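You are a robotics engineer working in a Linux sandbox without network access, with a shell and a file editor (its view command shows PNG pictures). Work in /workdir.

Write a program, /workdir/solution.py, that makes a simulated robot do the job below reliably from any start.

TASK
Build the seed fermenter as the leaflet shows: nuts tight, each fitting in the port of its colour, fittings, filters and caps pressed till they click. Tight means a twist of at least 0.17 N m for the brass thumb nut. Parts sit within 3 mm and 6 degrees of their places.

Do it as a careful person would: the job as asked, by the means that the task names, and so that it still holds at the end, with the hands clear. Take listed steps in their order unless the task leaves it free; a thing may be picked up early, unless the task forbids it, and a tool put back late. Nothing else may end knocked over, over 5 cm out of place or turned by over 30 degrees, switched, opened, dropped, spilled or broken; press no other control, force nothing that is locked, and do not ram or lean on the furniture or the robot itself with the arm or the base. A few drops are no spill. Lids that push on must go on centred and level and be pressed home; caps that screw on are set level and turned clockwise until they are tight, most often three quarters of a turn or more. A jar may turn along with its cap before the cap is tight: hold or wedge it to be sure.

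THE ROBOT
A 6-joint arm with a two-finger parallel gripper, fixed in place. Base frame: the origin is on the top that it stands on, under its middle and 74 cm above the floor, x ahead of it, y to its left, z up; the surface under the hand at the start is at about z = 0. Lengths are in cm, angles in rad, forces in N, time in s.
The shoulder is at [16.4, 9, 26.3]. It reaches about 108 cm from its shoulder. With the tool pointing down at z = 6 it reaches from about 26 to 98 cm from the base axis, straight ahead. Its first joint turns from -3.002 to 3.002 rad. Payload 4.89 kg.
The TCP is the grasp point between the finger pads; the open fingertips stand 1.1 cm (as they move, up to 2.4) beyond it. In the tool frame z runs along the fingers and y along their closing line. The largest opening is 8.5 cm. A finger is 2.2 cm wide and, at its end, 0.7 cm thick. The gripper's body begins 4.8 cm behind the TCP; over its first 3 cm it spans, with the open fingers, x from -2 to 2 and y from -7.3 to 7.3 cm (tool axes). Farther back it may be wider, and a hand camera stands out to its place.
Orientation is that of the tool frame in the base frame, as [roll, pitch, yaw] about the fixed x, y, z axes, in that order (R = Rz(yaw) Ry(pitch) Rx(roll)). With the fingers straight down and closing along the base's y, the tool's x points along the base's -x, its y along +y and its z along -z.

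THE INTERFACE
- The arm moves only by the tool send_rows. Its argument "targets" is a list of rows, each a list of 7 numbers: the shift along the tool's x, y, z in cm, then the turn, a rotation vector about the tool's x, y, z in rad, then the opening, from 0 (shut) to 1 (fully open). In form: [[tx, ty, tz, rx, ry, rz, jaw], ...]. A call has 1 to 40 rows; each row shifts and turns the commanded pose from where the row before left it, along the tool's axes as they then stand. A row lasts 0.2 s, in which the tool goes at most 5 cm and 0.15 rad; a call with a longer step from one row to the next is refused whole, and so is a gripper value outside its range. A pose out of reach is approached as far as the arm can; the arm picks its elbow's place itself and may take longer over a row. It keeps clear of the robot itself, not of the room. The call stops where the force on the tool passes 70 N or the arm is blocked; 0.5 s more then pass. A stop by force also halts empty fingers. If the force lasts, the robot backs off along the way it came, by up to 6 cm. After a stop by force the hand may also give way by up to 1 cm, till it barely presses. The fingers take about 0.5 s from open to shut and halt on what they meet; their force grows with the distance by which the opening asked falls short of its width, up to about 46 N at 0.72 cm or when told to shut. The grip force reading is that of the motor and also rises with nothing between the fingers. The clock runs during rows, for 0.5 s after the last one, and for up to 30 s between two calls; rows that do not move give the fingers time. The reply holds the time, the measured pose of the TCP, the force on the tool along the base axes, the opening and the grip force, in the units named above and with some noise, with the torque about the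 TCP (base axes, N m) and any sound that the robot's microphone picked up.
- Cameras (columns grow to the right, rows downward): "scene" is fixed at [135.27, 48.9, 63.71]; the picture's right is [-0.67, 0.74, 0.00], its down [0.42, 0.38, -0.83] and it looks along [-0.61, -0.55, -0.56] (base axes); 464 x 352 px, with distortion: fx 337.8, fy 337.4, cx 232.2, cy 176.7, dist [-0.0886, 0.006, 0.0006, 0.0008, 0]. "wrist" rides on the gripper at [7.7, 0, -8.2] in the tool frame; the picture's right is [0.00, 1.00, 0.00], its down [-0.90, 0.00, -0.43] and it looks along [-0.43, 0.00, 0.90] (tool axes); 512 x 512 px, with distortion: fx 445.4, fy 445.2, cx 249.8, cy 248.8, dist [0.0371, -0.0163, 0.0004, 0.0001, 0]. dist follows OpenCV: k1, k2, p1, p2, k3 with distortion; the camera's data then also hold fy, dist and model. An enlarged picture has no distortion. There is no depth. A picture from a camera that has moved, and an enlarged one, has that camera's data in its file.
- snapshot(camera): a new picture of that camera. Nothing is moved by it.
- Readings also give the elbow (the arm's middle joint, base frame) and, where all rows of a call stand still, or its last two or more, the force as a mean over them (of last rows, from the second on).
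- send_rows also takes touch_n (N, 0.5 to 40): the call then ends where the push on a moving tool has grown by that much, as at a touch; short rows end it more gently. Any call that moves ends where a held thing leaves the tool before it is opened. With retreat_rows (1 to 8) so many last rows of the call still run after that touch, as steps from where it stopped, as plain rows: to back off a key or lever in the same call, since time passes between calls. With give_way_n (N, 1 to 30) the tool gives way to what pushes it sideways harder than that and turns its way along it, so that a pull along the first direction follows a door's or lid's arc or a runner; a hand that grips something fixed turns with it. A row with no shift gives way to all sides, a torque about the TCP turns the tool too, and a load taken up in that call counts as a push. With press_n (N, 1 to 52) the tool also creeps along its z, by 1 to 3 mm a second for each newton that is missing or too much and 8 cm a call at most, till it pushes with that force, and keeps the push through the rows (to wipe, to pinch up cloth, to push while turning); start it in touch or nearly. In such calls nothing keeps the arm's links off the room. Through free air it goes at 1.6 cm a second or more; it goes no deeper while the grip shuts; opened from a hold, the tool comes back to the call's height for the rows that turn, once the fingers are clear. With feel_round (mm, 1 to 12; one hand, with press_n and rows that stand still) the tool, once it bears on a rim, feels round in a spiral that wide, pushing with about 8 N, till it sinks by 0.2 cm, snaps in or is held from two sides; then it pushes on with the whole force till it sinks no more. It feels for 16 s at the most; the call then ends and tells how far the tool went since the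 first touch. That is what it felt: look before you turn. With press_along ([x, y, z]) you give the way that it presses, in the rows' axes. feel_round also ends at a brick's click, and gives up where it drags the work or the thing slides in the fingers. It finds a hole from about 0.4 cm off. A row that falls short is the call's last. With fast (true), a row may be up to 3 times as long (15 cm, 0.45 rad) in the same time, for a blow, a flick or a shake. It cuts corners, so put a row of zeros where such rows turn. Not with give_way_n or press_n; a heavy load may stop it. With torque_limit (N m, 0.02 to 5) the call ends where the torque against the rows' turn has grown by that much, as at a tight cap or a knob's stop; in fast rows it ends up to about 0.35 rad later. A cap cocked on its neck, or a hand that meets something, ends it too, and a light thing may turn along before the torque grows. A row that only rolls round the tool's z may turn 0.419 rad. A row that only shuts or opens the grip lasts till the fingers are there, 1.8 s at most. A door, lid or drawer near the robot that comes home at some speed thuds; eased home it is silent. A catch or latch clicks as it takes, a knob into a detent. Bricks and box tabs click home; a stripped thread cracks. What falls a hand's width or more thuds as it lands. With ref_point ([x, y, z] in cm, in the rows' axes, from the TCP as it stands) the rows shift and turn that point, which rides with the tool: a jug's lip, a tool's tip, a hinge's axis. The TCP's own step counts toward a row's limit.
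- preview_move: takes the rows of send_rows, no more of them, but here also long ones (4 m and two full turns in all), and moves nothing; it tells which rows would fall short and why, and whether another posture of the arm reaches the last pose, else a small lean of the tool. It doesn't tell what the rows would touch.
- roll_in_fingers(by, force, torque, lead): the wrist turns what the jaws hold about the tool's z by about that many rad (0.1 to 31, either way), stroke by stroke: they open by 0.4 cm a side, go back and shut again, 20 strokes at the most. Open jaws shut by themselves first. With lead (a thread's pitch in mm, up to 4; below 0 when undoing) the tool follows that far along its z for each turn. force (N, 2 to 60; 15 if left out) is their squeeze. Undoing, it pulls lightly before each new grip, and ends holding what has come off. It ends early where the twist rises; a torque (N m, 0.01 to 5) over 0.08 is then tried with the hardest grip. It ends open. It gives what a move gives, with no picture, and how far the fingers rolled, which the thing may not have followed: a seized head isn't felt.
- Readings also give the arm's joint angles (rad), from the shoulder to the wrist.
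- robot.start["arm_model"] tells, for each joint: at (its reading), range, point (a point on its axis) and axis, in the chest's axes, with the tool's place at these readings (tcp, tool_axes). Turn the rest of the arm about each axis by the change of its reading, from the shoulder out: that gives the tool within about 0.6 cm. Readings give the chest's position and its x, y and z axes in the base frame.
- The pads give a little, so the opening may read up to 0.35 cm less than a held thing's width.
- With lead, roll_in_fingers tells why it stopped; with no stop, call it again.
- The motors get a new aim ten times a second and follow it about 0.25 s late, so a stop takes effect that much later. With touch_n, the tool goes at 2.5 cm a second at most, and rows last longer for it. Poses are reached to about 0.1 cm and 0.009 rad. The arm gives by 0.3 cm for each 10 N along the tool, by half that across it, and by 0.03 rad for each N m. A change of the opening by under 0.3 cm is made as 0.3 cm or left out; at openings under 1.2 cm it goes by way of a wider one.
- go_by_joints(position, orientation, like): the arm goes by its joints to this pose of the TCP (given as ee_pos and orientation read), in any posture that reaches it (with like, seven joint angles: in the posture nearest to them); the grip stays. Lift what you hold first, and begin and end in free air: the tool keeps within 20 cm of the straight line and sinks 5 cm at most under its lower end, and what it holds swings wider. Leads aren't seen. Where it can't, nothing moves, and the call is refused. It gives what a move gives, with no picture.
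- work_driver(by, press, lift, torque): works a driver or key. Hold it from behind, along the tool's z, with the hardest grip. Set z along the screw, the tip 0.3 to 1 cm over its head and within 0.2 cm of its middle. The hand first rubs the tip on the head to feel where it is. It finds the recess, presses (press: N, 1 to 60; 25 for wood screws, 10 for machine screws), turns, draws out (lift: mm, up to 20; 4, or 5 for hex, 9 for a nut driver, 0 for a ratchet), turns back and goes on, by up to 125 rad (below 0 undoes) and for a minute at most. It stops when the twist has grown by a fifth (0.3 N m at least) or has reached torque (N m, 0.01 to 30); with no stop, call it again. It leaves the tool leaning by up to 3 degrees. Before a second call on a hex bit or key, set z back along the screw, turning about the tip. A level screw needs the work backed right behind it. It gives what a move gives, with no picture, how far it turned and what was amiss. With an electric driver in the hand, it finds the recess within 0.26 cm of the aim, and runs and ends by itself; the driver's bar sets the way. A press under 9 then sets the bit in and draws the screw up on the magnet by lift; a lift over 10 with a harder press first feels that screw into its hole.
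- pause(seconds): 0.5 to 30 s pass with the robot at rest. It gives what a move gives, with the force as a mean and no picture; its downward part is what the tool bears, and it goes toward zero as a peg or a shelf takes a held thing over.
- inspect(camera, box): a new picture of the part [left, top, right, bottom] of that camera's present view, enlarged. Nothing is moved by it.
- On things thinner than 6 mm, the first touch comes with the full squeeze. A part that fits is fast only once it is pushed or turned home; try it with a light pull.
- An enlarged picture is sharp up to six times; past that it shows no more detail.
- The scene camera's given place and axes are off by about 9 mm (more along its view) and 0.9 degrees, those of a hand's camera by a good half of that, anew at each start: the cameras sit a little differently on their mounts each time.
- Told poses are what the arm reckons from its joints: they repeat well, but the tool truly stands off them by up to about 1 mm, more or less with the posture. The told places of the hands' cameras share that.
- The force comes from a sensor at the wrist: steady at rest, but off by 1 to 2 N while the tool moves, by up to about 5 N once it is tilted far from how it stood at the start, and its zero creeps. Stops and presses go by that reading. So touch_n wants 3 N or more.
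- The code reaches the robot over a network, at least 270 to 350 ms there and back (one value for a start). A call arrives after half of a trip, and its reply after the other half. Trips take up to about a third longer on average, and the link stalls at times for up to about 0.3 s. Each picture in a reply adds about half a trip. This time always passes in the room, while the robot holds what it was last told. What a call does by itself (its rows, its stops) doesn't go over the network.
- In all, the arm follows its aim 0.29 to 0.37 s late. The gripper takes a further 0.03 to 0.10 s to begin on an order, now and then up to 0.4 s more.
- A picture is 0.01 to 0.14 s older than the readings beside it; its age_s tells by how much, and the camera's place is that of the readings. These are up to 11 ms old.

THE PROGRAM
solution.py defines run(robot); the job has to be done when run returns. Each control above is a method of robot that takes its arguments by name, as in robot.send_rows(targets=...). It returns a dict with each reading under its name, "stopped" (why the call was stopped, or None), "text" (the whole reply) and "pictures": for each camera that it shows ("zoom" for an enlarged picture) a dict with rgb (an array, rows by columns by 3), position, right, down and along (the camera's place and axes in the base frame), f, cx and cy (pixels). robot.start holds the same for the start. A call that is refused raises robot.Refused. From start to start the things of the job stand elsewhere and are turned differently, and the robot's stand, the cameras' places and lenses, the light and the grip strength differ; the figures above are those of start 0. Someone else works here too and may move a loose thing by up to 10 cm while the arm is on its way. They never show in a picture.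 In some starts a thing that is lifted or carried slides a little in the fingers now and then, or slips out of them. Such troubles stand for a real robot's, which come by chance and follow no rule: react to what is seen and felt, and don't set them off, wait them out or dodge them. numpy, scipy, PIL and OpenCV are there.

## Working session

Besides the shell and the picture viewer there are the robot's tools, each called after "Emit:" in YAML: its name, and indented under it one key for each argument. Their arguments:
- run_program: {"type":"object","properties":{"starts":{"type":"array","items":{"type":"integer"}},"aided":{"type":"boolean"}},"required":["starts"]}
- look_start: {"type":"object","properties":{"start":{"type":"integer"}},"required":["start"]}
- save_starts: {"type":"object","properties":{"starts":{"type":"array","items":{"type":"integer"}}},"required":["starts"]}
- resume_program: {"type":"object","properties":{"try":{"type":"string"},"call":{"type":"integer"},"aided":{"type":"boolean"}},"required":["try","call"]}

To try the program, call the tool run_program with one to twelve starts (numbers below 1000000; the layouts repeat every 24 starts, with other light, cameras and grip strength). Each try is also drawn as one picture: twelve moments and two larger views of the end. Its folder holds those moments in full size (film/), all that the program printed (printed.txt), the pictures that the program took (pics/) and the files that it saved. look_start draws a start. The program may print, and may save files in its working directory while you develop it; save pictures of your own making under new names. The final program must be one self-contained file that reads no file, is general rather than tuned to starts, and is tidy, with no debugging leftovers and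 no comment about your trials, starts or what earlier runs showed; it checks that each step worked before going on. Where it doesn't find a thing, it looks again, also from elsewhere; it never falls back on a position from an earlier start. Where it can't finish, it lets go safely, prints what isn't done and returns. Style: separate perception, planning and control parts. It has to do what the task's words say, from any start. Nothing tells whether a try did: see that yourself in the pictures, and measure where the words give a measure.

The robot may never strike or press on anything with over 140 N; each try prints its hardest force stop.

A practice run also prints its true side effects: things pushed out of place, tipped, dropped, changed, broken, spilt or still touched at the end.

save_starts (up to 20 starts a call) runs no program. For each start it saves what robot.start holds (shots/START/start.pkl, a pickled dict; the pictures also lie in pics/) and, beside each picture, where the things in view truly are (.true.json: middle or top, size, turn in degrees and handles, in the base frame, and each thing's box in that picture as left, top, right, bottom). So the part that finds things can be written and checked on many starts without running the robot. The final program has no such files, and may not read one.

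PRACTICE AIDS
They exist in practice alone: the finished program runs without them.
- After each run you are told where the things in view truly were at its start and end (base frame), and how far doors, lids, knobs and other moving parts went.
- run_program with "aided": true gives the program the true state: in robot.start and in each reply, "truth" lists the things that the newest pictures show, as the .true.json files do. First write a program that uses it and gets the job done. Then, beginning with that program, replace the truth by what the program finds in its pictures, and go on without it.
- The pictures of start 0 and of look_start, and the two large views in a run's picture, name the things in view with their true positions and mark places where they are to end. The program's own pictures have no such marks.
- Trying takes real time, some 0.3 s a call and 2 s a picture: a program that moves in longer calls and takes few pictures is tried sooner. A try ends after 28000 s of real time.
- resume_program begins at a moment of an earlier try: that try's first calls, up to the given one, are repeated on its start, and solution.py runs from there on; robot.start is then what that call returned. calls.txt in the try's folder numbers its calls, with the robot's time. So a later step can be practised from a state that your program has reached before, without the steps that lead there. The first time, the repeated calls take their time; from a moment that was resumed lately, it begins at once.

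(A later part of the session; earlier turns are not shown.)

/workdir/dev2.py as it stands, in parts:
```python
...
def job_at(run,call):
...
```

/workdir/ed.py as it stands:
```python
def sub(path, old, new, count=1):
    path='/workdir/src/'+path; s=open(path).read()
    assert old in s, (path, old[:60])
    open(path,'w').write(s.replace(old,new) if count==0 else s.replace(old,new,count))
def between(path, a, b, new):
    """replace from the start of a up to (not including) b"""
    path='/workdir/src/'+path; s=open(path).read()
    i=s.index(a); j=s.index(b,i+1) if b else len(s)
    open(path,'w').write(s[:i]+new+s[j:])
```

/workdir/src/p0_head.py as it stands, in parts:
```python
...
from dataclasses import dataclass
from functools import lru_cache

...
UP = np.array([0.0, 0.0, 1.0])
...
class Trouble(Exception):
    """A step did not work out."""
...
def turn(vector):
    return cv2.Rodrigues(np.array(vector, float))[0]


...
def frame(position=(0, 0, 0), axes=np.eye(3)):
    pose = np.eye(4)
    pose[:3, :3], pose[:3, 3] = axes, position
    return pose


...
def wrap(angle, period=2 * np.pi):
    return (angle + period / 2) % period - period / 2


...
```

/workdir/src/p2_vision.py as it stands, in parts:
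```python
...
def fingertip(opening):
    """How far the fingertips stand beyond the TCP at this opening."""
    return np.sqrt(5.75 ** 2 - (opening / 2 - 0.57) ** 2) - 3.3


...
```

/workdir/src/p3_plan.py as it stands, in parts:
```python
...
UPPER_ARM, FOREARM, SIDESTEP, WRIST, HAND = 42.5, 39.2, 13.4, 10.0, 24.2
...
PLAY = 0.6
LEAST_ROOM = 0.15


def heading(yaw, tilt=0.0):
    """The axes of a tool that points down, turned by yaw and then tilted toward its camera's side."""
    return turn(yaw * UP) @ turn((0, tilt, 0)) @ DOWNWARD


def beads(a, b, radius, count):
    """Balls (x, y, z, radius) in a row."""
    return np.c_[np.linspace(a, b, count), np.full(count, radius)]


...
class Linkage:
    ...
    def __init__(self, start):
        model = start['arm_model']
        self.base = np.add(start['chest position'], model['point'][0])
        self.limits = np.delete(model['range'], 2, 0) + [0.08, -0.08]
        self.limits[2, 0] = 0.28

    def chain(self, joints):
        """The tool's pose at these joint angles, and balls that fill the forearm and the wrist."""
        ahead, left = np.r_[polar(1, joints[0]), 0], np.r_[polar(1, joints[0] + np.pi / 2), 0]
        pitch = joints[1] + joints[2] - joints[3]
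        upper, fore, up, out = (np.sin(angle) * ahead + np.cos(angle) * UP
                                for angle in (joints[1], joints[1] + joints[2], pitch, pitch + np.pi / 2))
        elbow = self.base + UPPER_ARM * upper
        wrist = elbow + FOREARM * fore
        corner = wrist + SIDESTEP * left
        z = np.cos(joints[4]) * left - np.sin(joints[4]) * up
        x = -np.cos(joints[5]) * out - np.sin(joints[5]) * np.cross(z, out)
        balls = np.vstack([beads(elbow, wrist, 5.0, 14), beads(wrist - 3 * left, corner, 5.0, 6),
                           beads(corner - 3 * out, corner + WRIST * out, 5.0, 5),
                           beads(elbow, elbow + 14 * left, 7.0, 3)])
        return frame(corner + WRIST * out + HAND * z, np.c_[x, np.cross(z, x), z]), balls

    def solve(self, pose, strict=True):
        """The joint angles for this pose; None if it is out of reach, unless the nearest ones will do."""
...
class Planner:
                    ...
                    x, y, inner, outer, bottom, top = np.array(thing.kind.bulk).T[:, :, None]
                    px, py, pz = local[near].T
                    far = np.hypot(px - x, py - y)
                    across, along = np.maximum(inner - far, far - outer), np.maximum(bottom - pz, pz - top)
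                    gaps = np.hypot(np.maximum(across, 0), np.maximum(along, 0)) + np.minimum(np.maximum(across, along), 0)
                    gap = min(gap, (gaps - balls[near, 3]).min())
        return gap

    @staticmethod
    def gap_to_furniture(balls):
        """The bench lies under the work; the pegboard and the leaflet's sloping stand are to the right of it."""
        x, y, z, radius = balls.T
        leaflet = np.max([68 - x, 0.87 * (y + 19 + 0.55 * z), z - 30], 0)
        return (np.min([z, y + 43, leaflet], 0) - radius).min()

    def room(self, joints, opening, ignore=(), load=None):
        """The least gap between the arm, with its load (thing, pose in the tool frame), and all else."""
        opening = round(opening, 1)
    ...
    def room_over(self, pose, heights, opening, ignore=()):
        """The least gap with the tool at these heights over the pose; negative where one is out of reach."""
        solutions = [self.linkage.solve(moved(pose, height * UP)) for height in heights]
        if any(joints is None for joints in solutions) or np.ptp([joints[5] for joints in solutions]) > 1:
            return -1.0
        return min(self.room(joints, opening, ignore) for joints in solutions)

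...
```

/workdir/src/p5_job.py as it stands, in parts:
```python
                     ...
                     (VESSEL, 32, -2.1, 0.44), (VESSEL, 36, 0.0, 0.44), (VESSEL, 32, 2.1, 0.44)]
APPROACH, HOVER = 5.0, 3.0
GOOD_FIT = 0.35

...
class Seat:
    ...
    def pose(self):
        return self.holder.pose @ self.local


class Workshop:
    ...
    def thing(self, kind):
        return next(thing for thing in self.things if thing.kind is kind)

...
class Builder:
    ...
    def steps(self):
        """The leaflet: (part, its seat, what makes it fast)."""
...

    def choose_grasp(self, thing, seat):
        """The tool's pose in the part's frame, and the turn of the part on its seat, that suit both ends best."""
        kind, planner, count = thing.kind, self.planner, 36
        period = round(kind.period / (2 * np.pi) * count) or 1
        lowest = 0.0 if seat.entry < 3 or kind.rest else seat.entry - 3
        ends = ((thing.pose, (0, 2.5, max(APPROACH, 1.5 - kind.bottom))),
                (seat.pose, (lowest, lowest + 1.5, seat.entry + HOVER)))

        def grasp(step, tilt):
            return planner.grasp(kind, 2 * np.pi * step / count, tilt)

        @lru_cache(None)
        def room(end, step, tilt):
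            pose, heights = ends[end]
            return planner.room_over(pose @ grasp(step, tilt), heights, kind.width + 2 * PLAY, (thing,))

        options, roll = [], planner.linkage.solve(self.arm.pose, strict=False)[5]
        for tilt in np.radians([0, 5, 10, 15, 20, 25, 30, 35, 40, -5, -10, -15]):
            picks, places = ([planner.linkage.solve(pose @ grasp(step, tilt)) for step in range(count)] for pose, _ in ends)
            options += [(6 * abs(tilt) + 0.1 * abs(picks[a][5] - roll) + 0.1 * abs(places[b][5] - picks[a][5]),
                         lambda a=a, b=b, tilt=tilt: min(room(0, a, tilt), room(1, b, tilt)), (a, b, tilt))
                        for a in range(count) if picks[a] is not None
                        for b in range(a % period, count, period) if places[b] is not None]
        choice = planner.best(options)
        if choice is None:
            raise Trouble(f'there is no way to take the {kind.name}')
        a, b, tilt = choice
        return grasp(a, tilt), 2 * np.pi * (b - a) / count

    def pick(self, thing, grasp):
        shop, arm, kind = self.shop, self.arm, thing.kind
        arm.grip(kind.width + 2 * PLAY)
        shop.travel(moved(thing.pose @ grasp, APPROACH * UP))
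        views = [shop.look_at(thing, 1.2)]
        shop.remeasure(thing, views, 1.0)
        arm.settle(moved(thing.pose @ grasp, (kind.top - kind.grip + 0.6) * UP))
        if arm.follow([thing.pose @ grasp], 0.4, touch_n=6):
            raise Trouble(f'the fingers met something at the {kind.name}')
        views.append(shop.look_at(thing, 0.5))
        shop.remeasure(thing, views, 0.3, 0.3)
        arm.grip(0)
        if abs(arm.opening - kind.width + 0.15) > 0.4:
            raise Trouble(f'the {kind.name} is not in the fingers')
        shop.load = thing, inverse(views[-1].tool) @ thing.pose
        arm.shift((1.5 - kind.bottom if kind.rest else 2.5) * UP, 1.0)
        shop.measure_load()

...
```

```bash
cd /workdir && python3 - <<'E'
from ed import *
sub('p3_plan.py',"""+ [0.08, -0.08]
        self.limits[2, 0] = 0.28""","""+ [0.04, -0.04]
        self.limits[2, 0] = 0.14""")
sub('p3_plan.py',"""beads(elbow, wrist, 5.0, 14), beads(wrist - 3 * left, corner, 5.0, 6),
                           beads(corner - 3 * out, corner + WRIST * out, 5.0, 5),""","""beads(elbow, wrist, 4.6, 20), beads(wrist - 2 * left, corner, 4.8, 7),
                           beads(corner - 2 * out, corner + WRIST * out, 4.8, 6),""")
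between('p3_plan.py','''    @staticmethod
    def grasp(''',None,'''    def rate(self, pose, heights, opening, ignore):
        """The wrist's roll at this pose, and a cost that grows as room or reach run short there and at these heights."""
        joints = self.linkage.solve(pose)
        room = -1.0 if joints is None else self.room_over(pose, heights, opening, ignore)
        if room < LEAST_ROOM:
            return 0.0, np.inf
        return joints[5], 3 * max(1 - room, 0) + 4 * max(0.4 - joints[2], 0) + 3 * max(abs(joints[5]) - 2.8, 0)

    def grasp(self, thing, goal, heights, roll, tilts=TILTS):
        """Chooses how to hold a thing that stands upright and is to go to the goal.

        heights are those over the goal that the tool must pass; roll is the wrist's present one.
        Returns the tool's pose in the thing's frame and the turn that the thing gets at the goal, or None.
        """
        kind, opening = thing.kind, thing.kind.width + 2 * PLAY
        yaws = np.linspace(0, 2 * np.pi, 72, endpoint=False)
        spins = yaws[None, :] - yaws[:, None]
        unfit = np.where(abs(wrap(spins, kind.period or yaws[1])) < 0.01, 0, np.inf)
        lifts = (0, 2.5, max(APPROACH, 1.5 - kind.bottom))
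        chosen, lowest = None, np.inf
        for tilt, wall in product(tilts, {kind.wall, -kind.wall}):
            price = 1.5 * bool(tilt) + 6 * abs(tilt)
            if price >= lowest:
                continue
            grasps = [holding(kind, yaw, tilt, wall) for yaw in yaws]
            rolls, costs = np.array([self.rate(thing.pose @ grasp, lifts, opening, (thing,)) for grasp in grasps]).T
            if price + costs.min() < lowest:
                ends, more = np.array([self.rate(goal @ grasp, heights, opening, (thing,)) for grasp in grasps]).T
                total = price + (costs + 0.1 * abs(rolls - roll))[:, None] + more + 0.1 * abs(ends - rolls[:, None]) + unfit
                best = np.unravel_index(total.argmin(), total.shape)
                if total[best] < lowest:
                    chosen, lowest = (grasps[best[0]], spins[best]), total[best]
        return chosen


''')
sub('p3_plan.py','''def beads(''','''def holding(kind, yaw, tilt, wall):
    """The tool's pose in a part's frame, holding it with this yaw and tilt, this far beside its axis."""
    axes = heading(yaw, tilt)
    tips = turn(yaw * UP) @ (-1.1 * np.sin(tilt), wall, kind.grip + 1.1 * abs(np.sin(tilt)))
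    return frame(tips - fingertip(kind.width) * axes[:, 2], axes)


def beads(''')
sub('p3_plan.py',"LEAST_ROOM = 0.15\n","LEAST_ROOM = 0.15\nAPPROACH, HOVER = 5.0, 3.0\nTILTS = np.radians([0, 5, -5, 10, -10, 15, -15, 20, 24, 28, 31, 34, 37, 40, 43, 46, 50])\n")
sub('p5_job.py',"APPROACH, HOVER = 5.0, 3.0\n","")
sub('p0_head.py',"from functools import lru_cache","from itertools import product")
between('p5_job.py','    def choose_grasp(','    def pick(','''    def choose_grasp(self, thing, seat):
        """The tool's pose in the part's frame, and the turn of the part on its seat, that suit both ends best."""
        kind = thing.kind
        lowest = 0.0 if seat.entry < 3 or kind.rest else seat.entry - 3.8
        roll = self.planner.linkage.solve(self.arm.pose, strict=False)[5]
        choice = self.planner.grasp(thing, seat.pose, (max(lowest, 0), lowest + 1.5, seat.entry + HOVER), roll)
        if choice is None:
            raise Trouble(f'there is no way to take the {kind.name}')
        return choice

''')
E
cat > t6.py <<'E'
from dev2 import *
b=job_at(14,191); P=b.planner; L=P.linkage; th,seat,_=b.steps()[4]
for x in (106,109,111,112,113,114):
  for y in (-9,-3,3,8):
    th.pose[:2,3]=x,y; t=time.time()
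    try: g,spin=b.choose_grasp(th,seat)
    except Trouble: print(x,y,'none'); continue
    T=th.pose@g; print(x,y,np.degrees([np.arctan2(-T[0,1],T[1,1]),np.arccos(-T[2,2])]).round(),'q3 %.2f room %.2f %.1fs'%(L.solve(T)[2],P.room_over(T,[0],2.25,(th,)),time.time()-t))
E
python3 t6.py
```

```text
106 -9 [-150.   20.] q3 0.42 room 0.93 1.6s
106 -3 [35. 15.] q3 0.25 room 0.92 2.0s
106 3 [40. 15.] q3 0.25 room 0.92 1.9s
106 8 [145.  20.] q3 0.40 room 0.93 1.9s
109 -9 [-160.   28.] q3 0.33 room 0.95 1.7s
109 -3 [-155.   28.] q3 0.38 room 0.95 1.8s
109 3 [-150.   28.] q3 0.38 room 0.95 1.8s
109 8 [-150.   28.] q3 0.35 room 0.95 1.5s
111 -9 [-165.   37.] q3 0.34 room 0.96 1.7s
111 -3 [-155.   37.] q3 0.39 room 0.96 1.5s
111 3 [-155.   37.] q3 0.40 room 0.96 1.7s
111 8 [-150.   37.] q3 0.36 room 0.96 1.5s
112 -9 [-170.   40.] q3 0.24 room 0.96 1.5s
112 -3 [-160.   40.] q3 0.33 room 0.96 1.0s
112 3 [-150.   40.] q3 0.32 room 0.96 1.1s
112 8 [-155.   37.] q3 0.17 room 0.62 0.7s
113 -9 [-175.   46.] q3 0.14 room 0.95 0.4s
113 -3 [-160.   43.] q3 0.24 room 0.96 0.8s
113 3 [-140.   46.] q3 0.16 room 0.96 0.8s
113 8 none
114 -9 none
114 -3 [-160.   50.] q3 0.15 room 0.76 0.4s
114 3 none
114 8 none
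```

```bash
cd /workdir && ls && cat build.sh && wc -l src/*.py && cat src/p0_head.py src/p1_parts.py
```

```text
an1.py
base.py
build.sh
cal1.py
cal2.py
cal3.py
cal4.py
cal5.py
cal6.py
cfg.json
dev.py
dev2.py
ed.py
lg.sh
mont.py
mount0.pkl
pics
runs
shots
solution.py
src
start0
t1.py
t2.py
t3.py
t4.py
t5.py
t6.py
v
x1.py
#!/bin/bash
# build.sh [final] | build.sh '{"stop":"sleeve","resume":[10,120],"script":"x.py"}'
cd /workdir
if [ "$1" = final ]; then cat src/p[0-9]*.py > solution.py; else cat src/p[0-9]*.py src/devtail.py > solution.py; echo "${1:-{\}}" > cfg.json; fi
python3 -m py_compile solution.py && rm -rf __pycache__
   90 src/devtail.py
   89 src/kin.py
   81 src/p0_head.py
  232 src/p1_parts.py
  366 src/p2_vision.py
  232 src/p3_plan.py
   73 src/p4_control.py
  350 src/p5_job.py
  203 src/vis.py
 1716 total
"""Builds the seed fermenter of the leaflet.

The program has five parts: what is known of the parts, perception (their edges are fitted to pictures
of the wrist camera), planning (reach and clearance), control (moves and touches) and the job itself.
Lengths are in cm, angles in rad, forces in N. A pose is a 4 x 4 matrix, in the base frame unless named otherwise.
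"""
from dataclasses import dataclass
from itertools import product

import cv2
import numpy as np
from scipy.optimize import linear_sum_assignment
from scipy.spatial.transform import Rotation

UP = np.array([0.0, 0.0, 1.0])
inverse, norm = np.linalg.inv, np.linalg.norm


class Trouble(Exception):
    """A step did not work out."""


class Missing(Trouble):
    """A thing is not where it was last seen."""

    def __init__(self, thing):
        super().__init__(f'the {thing.kind.name} is not where it was')
        self.thing = thing


def turn(vector):
    return cv2.Rodrigues(np.array(vector, float))[0]


def turn_between(a, b):
    """Rotation vector, in the base axes, that takes pose a's axes to pose b's."""
    return Rotation.from_matrix(b[:3, :3] @ a[:3, :3].T).as_rotvec()


def frame(position=(0, 0, 0), axes=np.eye(3)):
    pose = np.eye(4)
    pose[:3, :3], pose[:3, 3] = axes, position
    return pose


def upright(position, yaw=0.0):
    return frame(position, turn(yaw * UP))


def moved(pose, shift=(0, 0, 0), spin=(0, 0, 0), pivot=None):
    """The pose turned about the pivot (its own origin if none is given), then shifted."""
    pivot = pose[:3, 3] if pivot is None else pivot
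    axes = turn(spin)
    return frame(pivot + axes @ (pose[:3, 3] - pivot) + shift, axes @ pose[:3, :3])


def apply(pose, points):
    return np.asarray(points, float) @ pose[:3, :3].T + pose[:3, 3]


def unit(vector):
    return np.asarray(vector, float) / max(norm(vector), 1e-9)


def polar(radius, angle):
    return radius * np.cos(angle), radius * np.sin(angle)


def wrap(angle, period=2 * np.pi):
    return (angle + period / 2) % period - period / 2


def yaw_of(pose):
    return np.arctan2(pose[1, 0] - pose[0, 1], pose[0, 0] + pose[1, 1])


def lean_of(pose):
    """Rotation vector that stands the pose's z axis upright."""
    return unit(np.cross(pose[:3, 2], UP)) * np.arccos(np.clip(pose[2, 2], -1, 1))


# ------------------------------------------------------------------------------------------------
# The parts
# ------------------------------------------------------------------------------------------------

class Shape:
    """Upright round bodies (x, y, outline of (radius, height)), drawn circles (x, y, z, radius) and straight edges.

    Screens are further bodies that hide what lies behind them but have no edges of their own.
    """

    def __init__(self, bodies, circles=(), lines=(), screens=()):
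        self.bodies = [(x, y, np.array(outline, float)) for x, y, outline in bodies]
        self.drawn = len(circles)
        self.circles = list(circles) + [(x, y, z, r) for x, y, outline in self.bodies for r, z in outline]
        self.lines = [(np.array(a, float), np.array(b, float)) for a, b in lines]
        self.cones = np.array([(x, y, *a, *b) for x, y, outline in list(bodies) + list(screens)
                               for a, b in zip(outline, outline[1:]) if b[1] - a[1] > 0.03]).reshape(-1, 6)

    def outline_edges(self, eye):
        """The straight sides of the bodies, as an eye at this place sees them."""
        for x, y, outline in self.bodies:
            far, toward = np.hypot(eye[0] - x, eye[1] - y), np.arctan2(eye[1] - y, eye[0] - x)
            for (r0, z0), (r1, z1) in zip(outline, outline[1:]):
                if z1 - z0 > 0.2:
                    cosine = (r0 + (r1 - r0) / (z1 - z0) * (eye[2] - z0)) / max(far, 1e-6)
                    for angle in toward + np.arccos(cosine) * np.array([1, -1]) if abs(cosine) < 0.98 else ():
                        yield np.r_[polar(r0, angle), z0] + [x, y, 0], np.r_[polar(r1, angle), z1] + [x, y, 0]

    def edges(self, eye, gap):
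        """Points about gap apart, and their tangents, on the edges that an eye at this place can see."""
        points, tangents, lifts = [], [], []
        for index, (x, y, z, r) in enumerate(self.circles):
            a = np.linspace(0, 2 * np.pi, int(np.clip(2 * np.pi * r / gap, 14, 100)), endpoint=False)
            points.append(np.c_[x + r * np.cos(a), y + r * np.sin(a), z + 0 * a])
            tangents.append(np.c_[-np.sin(a), np.cos(a), 0 * a])
            lifts.append(np.full(len(a), 0.12 * (index < self.drawn)))
        for a, b in self.lines + list(self.outline_edges(eye)):
            count = int(np.clip(norm(b - a) / gap, 1, 40))
            points.append(a + np.outer((np.arange(count) + 0.5) / count, b - a))
            tangents.append(np.tile(unit(b - a), (count, 1)))
            lifts.append(np.zeros(count))
        points, tangents = np.vstack(points), np.vstack(tangents)
        seen = ~self.hides(points + np.outer(np.concatenate(lifts), UP), eye, -0.012)
        return points[seen], tangents[seen]

    def hides(self, points, eye, margin):
        """Which of the points lie behind the shape, grown by the margin, for an eye at this place."""
        x, y, r0, z0, r1, z1 = self.cones.T[:, :, None]
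        rx, ry, rz = (eye - points).T
        rz = np.where(abs(rz) < 1e-6, 1e-6, rz)
        dx, dy, z = points[:, 0] - x, points[:, 1] - y, points[:, 2]
        a, b = (z0 - margin - z) / rz, (z1 + margin - z) / rz
        first, last = np.maximum(np.minimum(a, b), 0), np.minimum(np.maximum(a, b), 1)
        nearest = np.clip(-(dx * rx + dy * ry) / np.maximum(rx * rx + ry * ry, 1e-9), first, last)
        inside = np.zeros(dx.shape, bool)
        for t in (nearest, first, last):
            radius = r0 + (r1 - r0) * np.clip((z + t * rz - z0) / (z1 - z0), 0, 1) + margin
            inside |= np.hypot(dx + t * rx, dy + t * ry) < radius
        return (inside & (first < last)).any(0)


def lathe(outline, circles=(), lines=()):
    """A shape that is round about its z axis; circles are given as (radius, height)."""
    return Shape([(0, 0, outline)], [(0, 0, z, r) for r, z in circles], lines)


def blades(count, *edges):
    return [(turn(angle * UP) @ a, turn(angle * UP) @ b)
            for angle in np.arange(count) * 2 * np.pi / count for a, b in edges]


@dataclass(frozen=True, eq=False)
class Kind:
    """What is known of a part. Heights are in its own frame: from its foot, or from a fitting's shoulder."""
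    name: str
    shape: Shape
    colour: str
    patch: tuple             # inner radius, outer radius and height of a face of that colour
    signs: tuple             # circles (radius, height) by which it is spotted from above
    bulk: tuple              # rings (x, y, inner radius, outer radius, bottom, top) that it fills
    width: float = 0.0       # between the fingers
    grip: float = 0.0        # height down to which the fingertips may reach
    wall: float = 0.0        # distance of the grasp from its axis
    rest: float = 0.0        # height of its frame above the bench before it is fitted
    period: float = 0.0      # turn after which it looks the same; 0 if it is round
    whole: Shape = None      # its shape in the hand, where more of it shows there

    @property
    def bottom(self):
        return min(ring[4] for ring in self.bulk)

    @property
    def top(self):
        return max(ring[5] for ring in self.bulk)

    @property
    def radius(self):
        return max(np.hypot(ring[0], ring[1]) + ring[3] for ring in self.bulk)


def stack(*steps):
    """Bulk of solid cylinders (radius, bottom, top) on the axis."""
    return tuple((0, 0, 0, *step) for step in steps)


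STUDS = [polar(6.6, angle) for angle in np.radians([90, 205, 335])]
PORTS = [polar(3.5, angle) for angle in np.radians(np.arange(0, 360, 60))]
COLLAR, SPINDLE_TOP, RIM, POST_TOP, STUD_TOP = 3.9, 11.5, 12.1, 12.7, 15.0
PLATE_THICKNESS, BOSS_TOP = 1.2, 3.4
RACK_TOP, RACK_PITCH = 9.15, 4.4

SPINDLE = lathe([(0.3, COLLAR), (0.3, SPINDLE_TOP - 0.11), (0.19, SPINDLE_TOP)])
STUD_OUTLINE = [(0.3, POST_TOP), (0.3, STUD_TOP - 0.1), (0.2, STUD_TOP)]

VESSEL = Kind(
    'vessel',
    Shape([(0, 0, [(8.0, 0.1), (8.0, 2.43), (7.72, 2.75)]), SPINDLE.bodies[0]]
          + [(x, y, [(0.5, 2.75), (0.5, POST_TOP)] + STUD_OUTLINE) for x, y in STUDS],
          [(0, 0, RIM, 5.08), (0, 0, 3.37, 4.81), (0, 0, COLLAR, 0.77)]),
    'white', (5.8, 7.6, 2.75), ((8.0, 2.4), (4.81, 3.4)),
    stack((8.0, 0, 3.4), (0.3, 0, SPINDLE_TOP)) + ((0, 0, 4.8, 5.1, 0, RIM),)
    + tuple((x, y, 0, r, 0, top) for x, y in STUDS for r, top in ((0.5, POST_TOP), (0.3, STUD_TOP))),
    period=2 * np.pi)

TURBINE = Kind(
    'turbine',
    lathe([(0.75, 0.03), (0.75, 1.14), (1.49, 1.14), (1.49, 1.26), (0.75, 1.26), (0.75, 2.37)], [(0.333, 2.3)],
          blades(6, *[((0.95, y, 1.64), (2.1, y, 1.64)) for y in (-0.075, 0.075)])),
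    'steel', (0.8, 1.4, 1.26), ((0.75, 2.4), (0.35, 2.3), (1.49, 1.26)), stack((0.75, 0, 2.4), (2.1, 0.7, 1.66)),
    width=1.5, grip=1.8, period=np.pi / 3)

SLEEVE = Kind(
    'sleeve', lathe([(0.75, 0.05), (0.75, 1.98)], [(0.333, 1.9)]),
    'white', (0.45, 0.7, 2.0), ((0.75, 2.0), (0.35, 1.9)), stack((0.75, 0, 2.0)), width=1.5, grip=1.1)

IMPELLER = Kind(
    'impeller',
    lathe([(0.75, 0.05), (0.75, 2.38)], [(0.333, 2.3)],
          blades(3, ((0.8, 0.62, 1.64), (2.2, 0.62, 1.64)), ((0.8, -0.61, 0.77), (2.2, -0.61, 0.77)),
                 ((2.2, -0.61, 0.77), (2.2, 0.62, 1.64)))),
    'teal', (0.4, 0.75, 2.4), ((0.75, 2.4), (0.35, 2.3)), stack((0.75, 0, 2.4), (2.3, 0.7, 1.7)),
    width=1.5, grip=1.82, period=2 * np.pi / 3)

SPINDLE_CAP = Kind(
    'spindle cap', lathe([(0.75, 0.05), (0.75, 1.3), (0.63, 1.41)]),
    'purple', (0, 0.65, 1.4), ((0.75, 1.3),), stack((0.75, 0, 1.4)), width=1.5, grip=0.3)

SEAL = Kind(
    'seal ring',
    Shape([], [(0, 0, 0.68, 5.35), (0, 0, 1.1, 5.35), (0, 0, 1.1, 4.3), (0, 0, 0.0, 4.3)]),
    'red', (4.4, 5.2, 1.15), ((5.35, 1.0), (4.3, 1.1)), ((0, 0, 4.3, 5.35, 0, 1.2),),
    width=1.05, grip=0.25, wall=4.825)

PLATE = Kind(
    'head plate',
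    Shape([(0, 0, [(1.1, PLATE_THICKNESS), (1.1, BOSS_TOP - 0.03)])],
          [(x, y, PLATE_THICKNESS, r) for x, y in PORTS for r in (1.197, 0.77)]
          + [(x, y, PLATE_THICKNESS - 0.08, 0.367) for x, y in STUDS],
          screens=[(0, 0, [(5.8, 0), (5.8, 1.0)])]
          + [(k * x, k * y, [(r, 0), (r, 1.0)]) for x, y in STUDS for k, r in ((0.6, 3.1), (0.85, 1.95), (1, 1.25))]),
    'beige', (1.2, 5.6, PLATE_THICKNESS), ((5.75, PLATE_THICKNESS), (1.1, BOSS_TOP)),
    stack((5.8, 0, PLATE_THICKNESS), (1.1, 0, BOSS_TOP))
    + tuple((k * x, k * y, 0, r, 0, PLATE_THICKNESS) for x, y in STUDS for k, r in ((0.7, 2.7), (1, 1.25))),
    width=2.2, grip=1.6, period=2 * np.pi)

NUT = Kind(
    'thumb nut', lathe([(0.8, 0.03), (0.8, 0.6), (1.195, 0.6), (1.195, 1.55)], [(0.356, 1.63)]),
    'brass', (0.45, 1.1, 1.65), ((1.2, 1.55), (0.36, 1.63)), stack((1.2, 0, 1.7)), width=2.4, grip=0.5)


def fitting(name, colour, shaft, head, stem=None):
    """A fitting with a coloured head of this height on a shaft, and a stem (radius, height) on top."""
    outline = [(0.847, 0.03), (0.847, head - 0.1)]
    bulk = ((0.6, shaft[0][1] if shaft else -1.2, 0), (0.85, 0, head))
    if stem:
        outline += [(stem[0], head), (stem[0], head + stem[1] - 0.08)]
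        bulk += ((stem[0], head, head + stem[1]),)
    return Kind(name, lathe(outline), colour, (0.55, 0.8, head), ((0.85, head - 0.1),), stack(*bulk), width=1.7,
                grip=max(head - 1.9, 0.6), rest=RACK_TOP, whole=lathe(shaft + [(0.6, -1.2), (0.6, 0)] + outline))


BUNG = fitting('blanking bung', 'black', [], 2.4)
ACIDITY_PROBE = fitting('acidity probe', 'red', [(0.3, -8.1), (0.57, -7.2), (0.57, -1.25)], 3.0, (0.5, 0.93))
OXYGEN_PROBE = fitting('oxygen probe', 'blue', [(0.57, -8.1), (0.57, -1.25)], 3.0, (0.5, 0.93))
SENSOR = fitting('temperature sensor', 'yellow', [(0.25, -7.9), (0.25, -1.25)], 2.6, (0.5, 0.93))
SPARGER = fitting('air sparger', 'green', [(0.45, -8.3), (0.45, -6.9), (0.3, -6.8), (0.3, -1.25)], 4.0, (0.3, 1.03))
SAMPLE_PIPE = fitting('sample pipe', 'orange', [(0.3, -8.3), (0.3, -1.25)], 3.0, (0.3, 1.03))
PORT_FITTINGS = (BUNG, ACIDITY_PROBE, OXYGEN_PROBE, SENSOR, SPARGER, SAMPLE_PIPE)

FINNED = ([(0.8, 0.03)]
          + [(r, 0.5 + 0.5 * fin + dz) for fin in range(8) for r, dz in ((0.8, 0), (1.09, 0), (1.09, 0.16), (0.8, 0.16))]
          + [(0.8, 4.5), (0.3, 4.6), (0.3, 5.5)])
CONDENSER = Kind(
    'condenser', lathe(FINNED), 'steel', (0.35, 1.0, 4.4), ((1.09, 4.15), (0.8, 4.5), (0.3, 5.5)),
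    stack((0.5, -1.2, 0), (1.1, 0, 4.6), (0.3, 4.6, 5.6)), width=2.2, grip=2.0, rest=RACK_TOP,
    whole=lathe([(0.5, -1.2), (0.5, 0)] + FINNED))


def air_filter(name, colour, neck, radius, face):
    shape = lathe([(neck, 0.03), (neck, 1.18), (radius, 1.18), (radius, 1.9), (0.28, 2.06), (0.28, 2.9)],
                  [(face, 2.06), (0.42, 2.06)])
    return Kind(name, shape, colour, (face, radius, 2.0), ((radius, 1.9),),
                stack((neck, 0, 1.1), (radius, 1.0, 2.1), (0.3, 2.1, 3.0)), width=2 * radius, grip=0.8)


INLET_FILTER = air_filter('inlet filter', 'green', 0.655, 1.3, 1.0)
EXHAUST_FILTER = air_filter('exhaust filter', 'white', 0.7, 1.7, 1.375)
SAMPLE_CAP = Kind(
    'sample cap', lathe([(0.7, 0.05), (0.7, 1.47), (0.55, 1.61)]),
    'orange', (0, 0.6, 1.6), ((0.7, 1.45),), stack((0.7, 0, 1.6)), width=1.4, grip=0.4)

RACK = Kind(
    'rack', Shape([], screens=[(x, 0, [(1.4, RACK_TOP - 1), (1.4, RACK_TOP - 0.05)]) for x in np.arange(-14, 15, 2.0)]),
    'black', (0, 0, 0), (),
    tuple((x, 0, 0, r, 0, top) for x in np.arange(-14, 15, 2.0) for r, top in ((2.4, RACK_TOP), (4.0, 1.0))))

ALL_PARTS = (VESSEL, PLATE, SEAL, IMPELLER, SPINDLE_CAP, INLET_FILTER, SAMPLE_CAP, NUT, NUT, NUT, EXHAUST_FILTER,
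             SLEEVE, TURBINE, *PORT_FITTINGS[1:], CONDENSER, BUNG)


@dataclass(eq=False)
class Thing:
    """One part in the room. Its pose is None while its place is not known."""
    kind: Kind
    pose: np.ndarray = None
    mounted: bool = False

    @property
    def middle(self):
        return apply(self.pose, (0, 0, (max(self.kind.bottom, 0) + self.kind.top) / 2))
```

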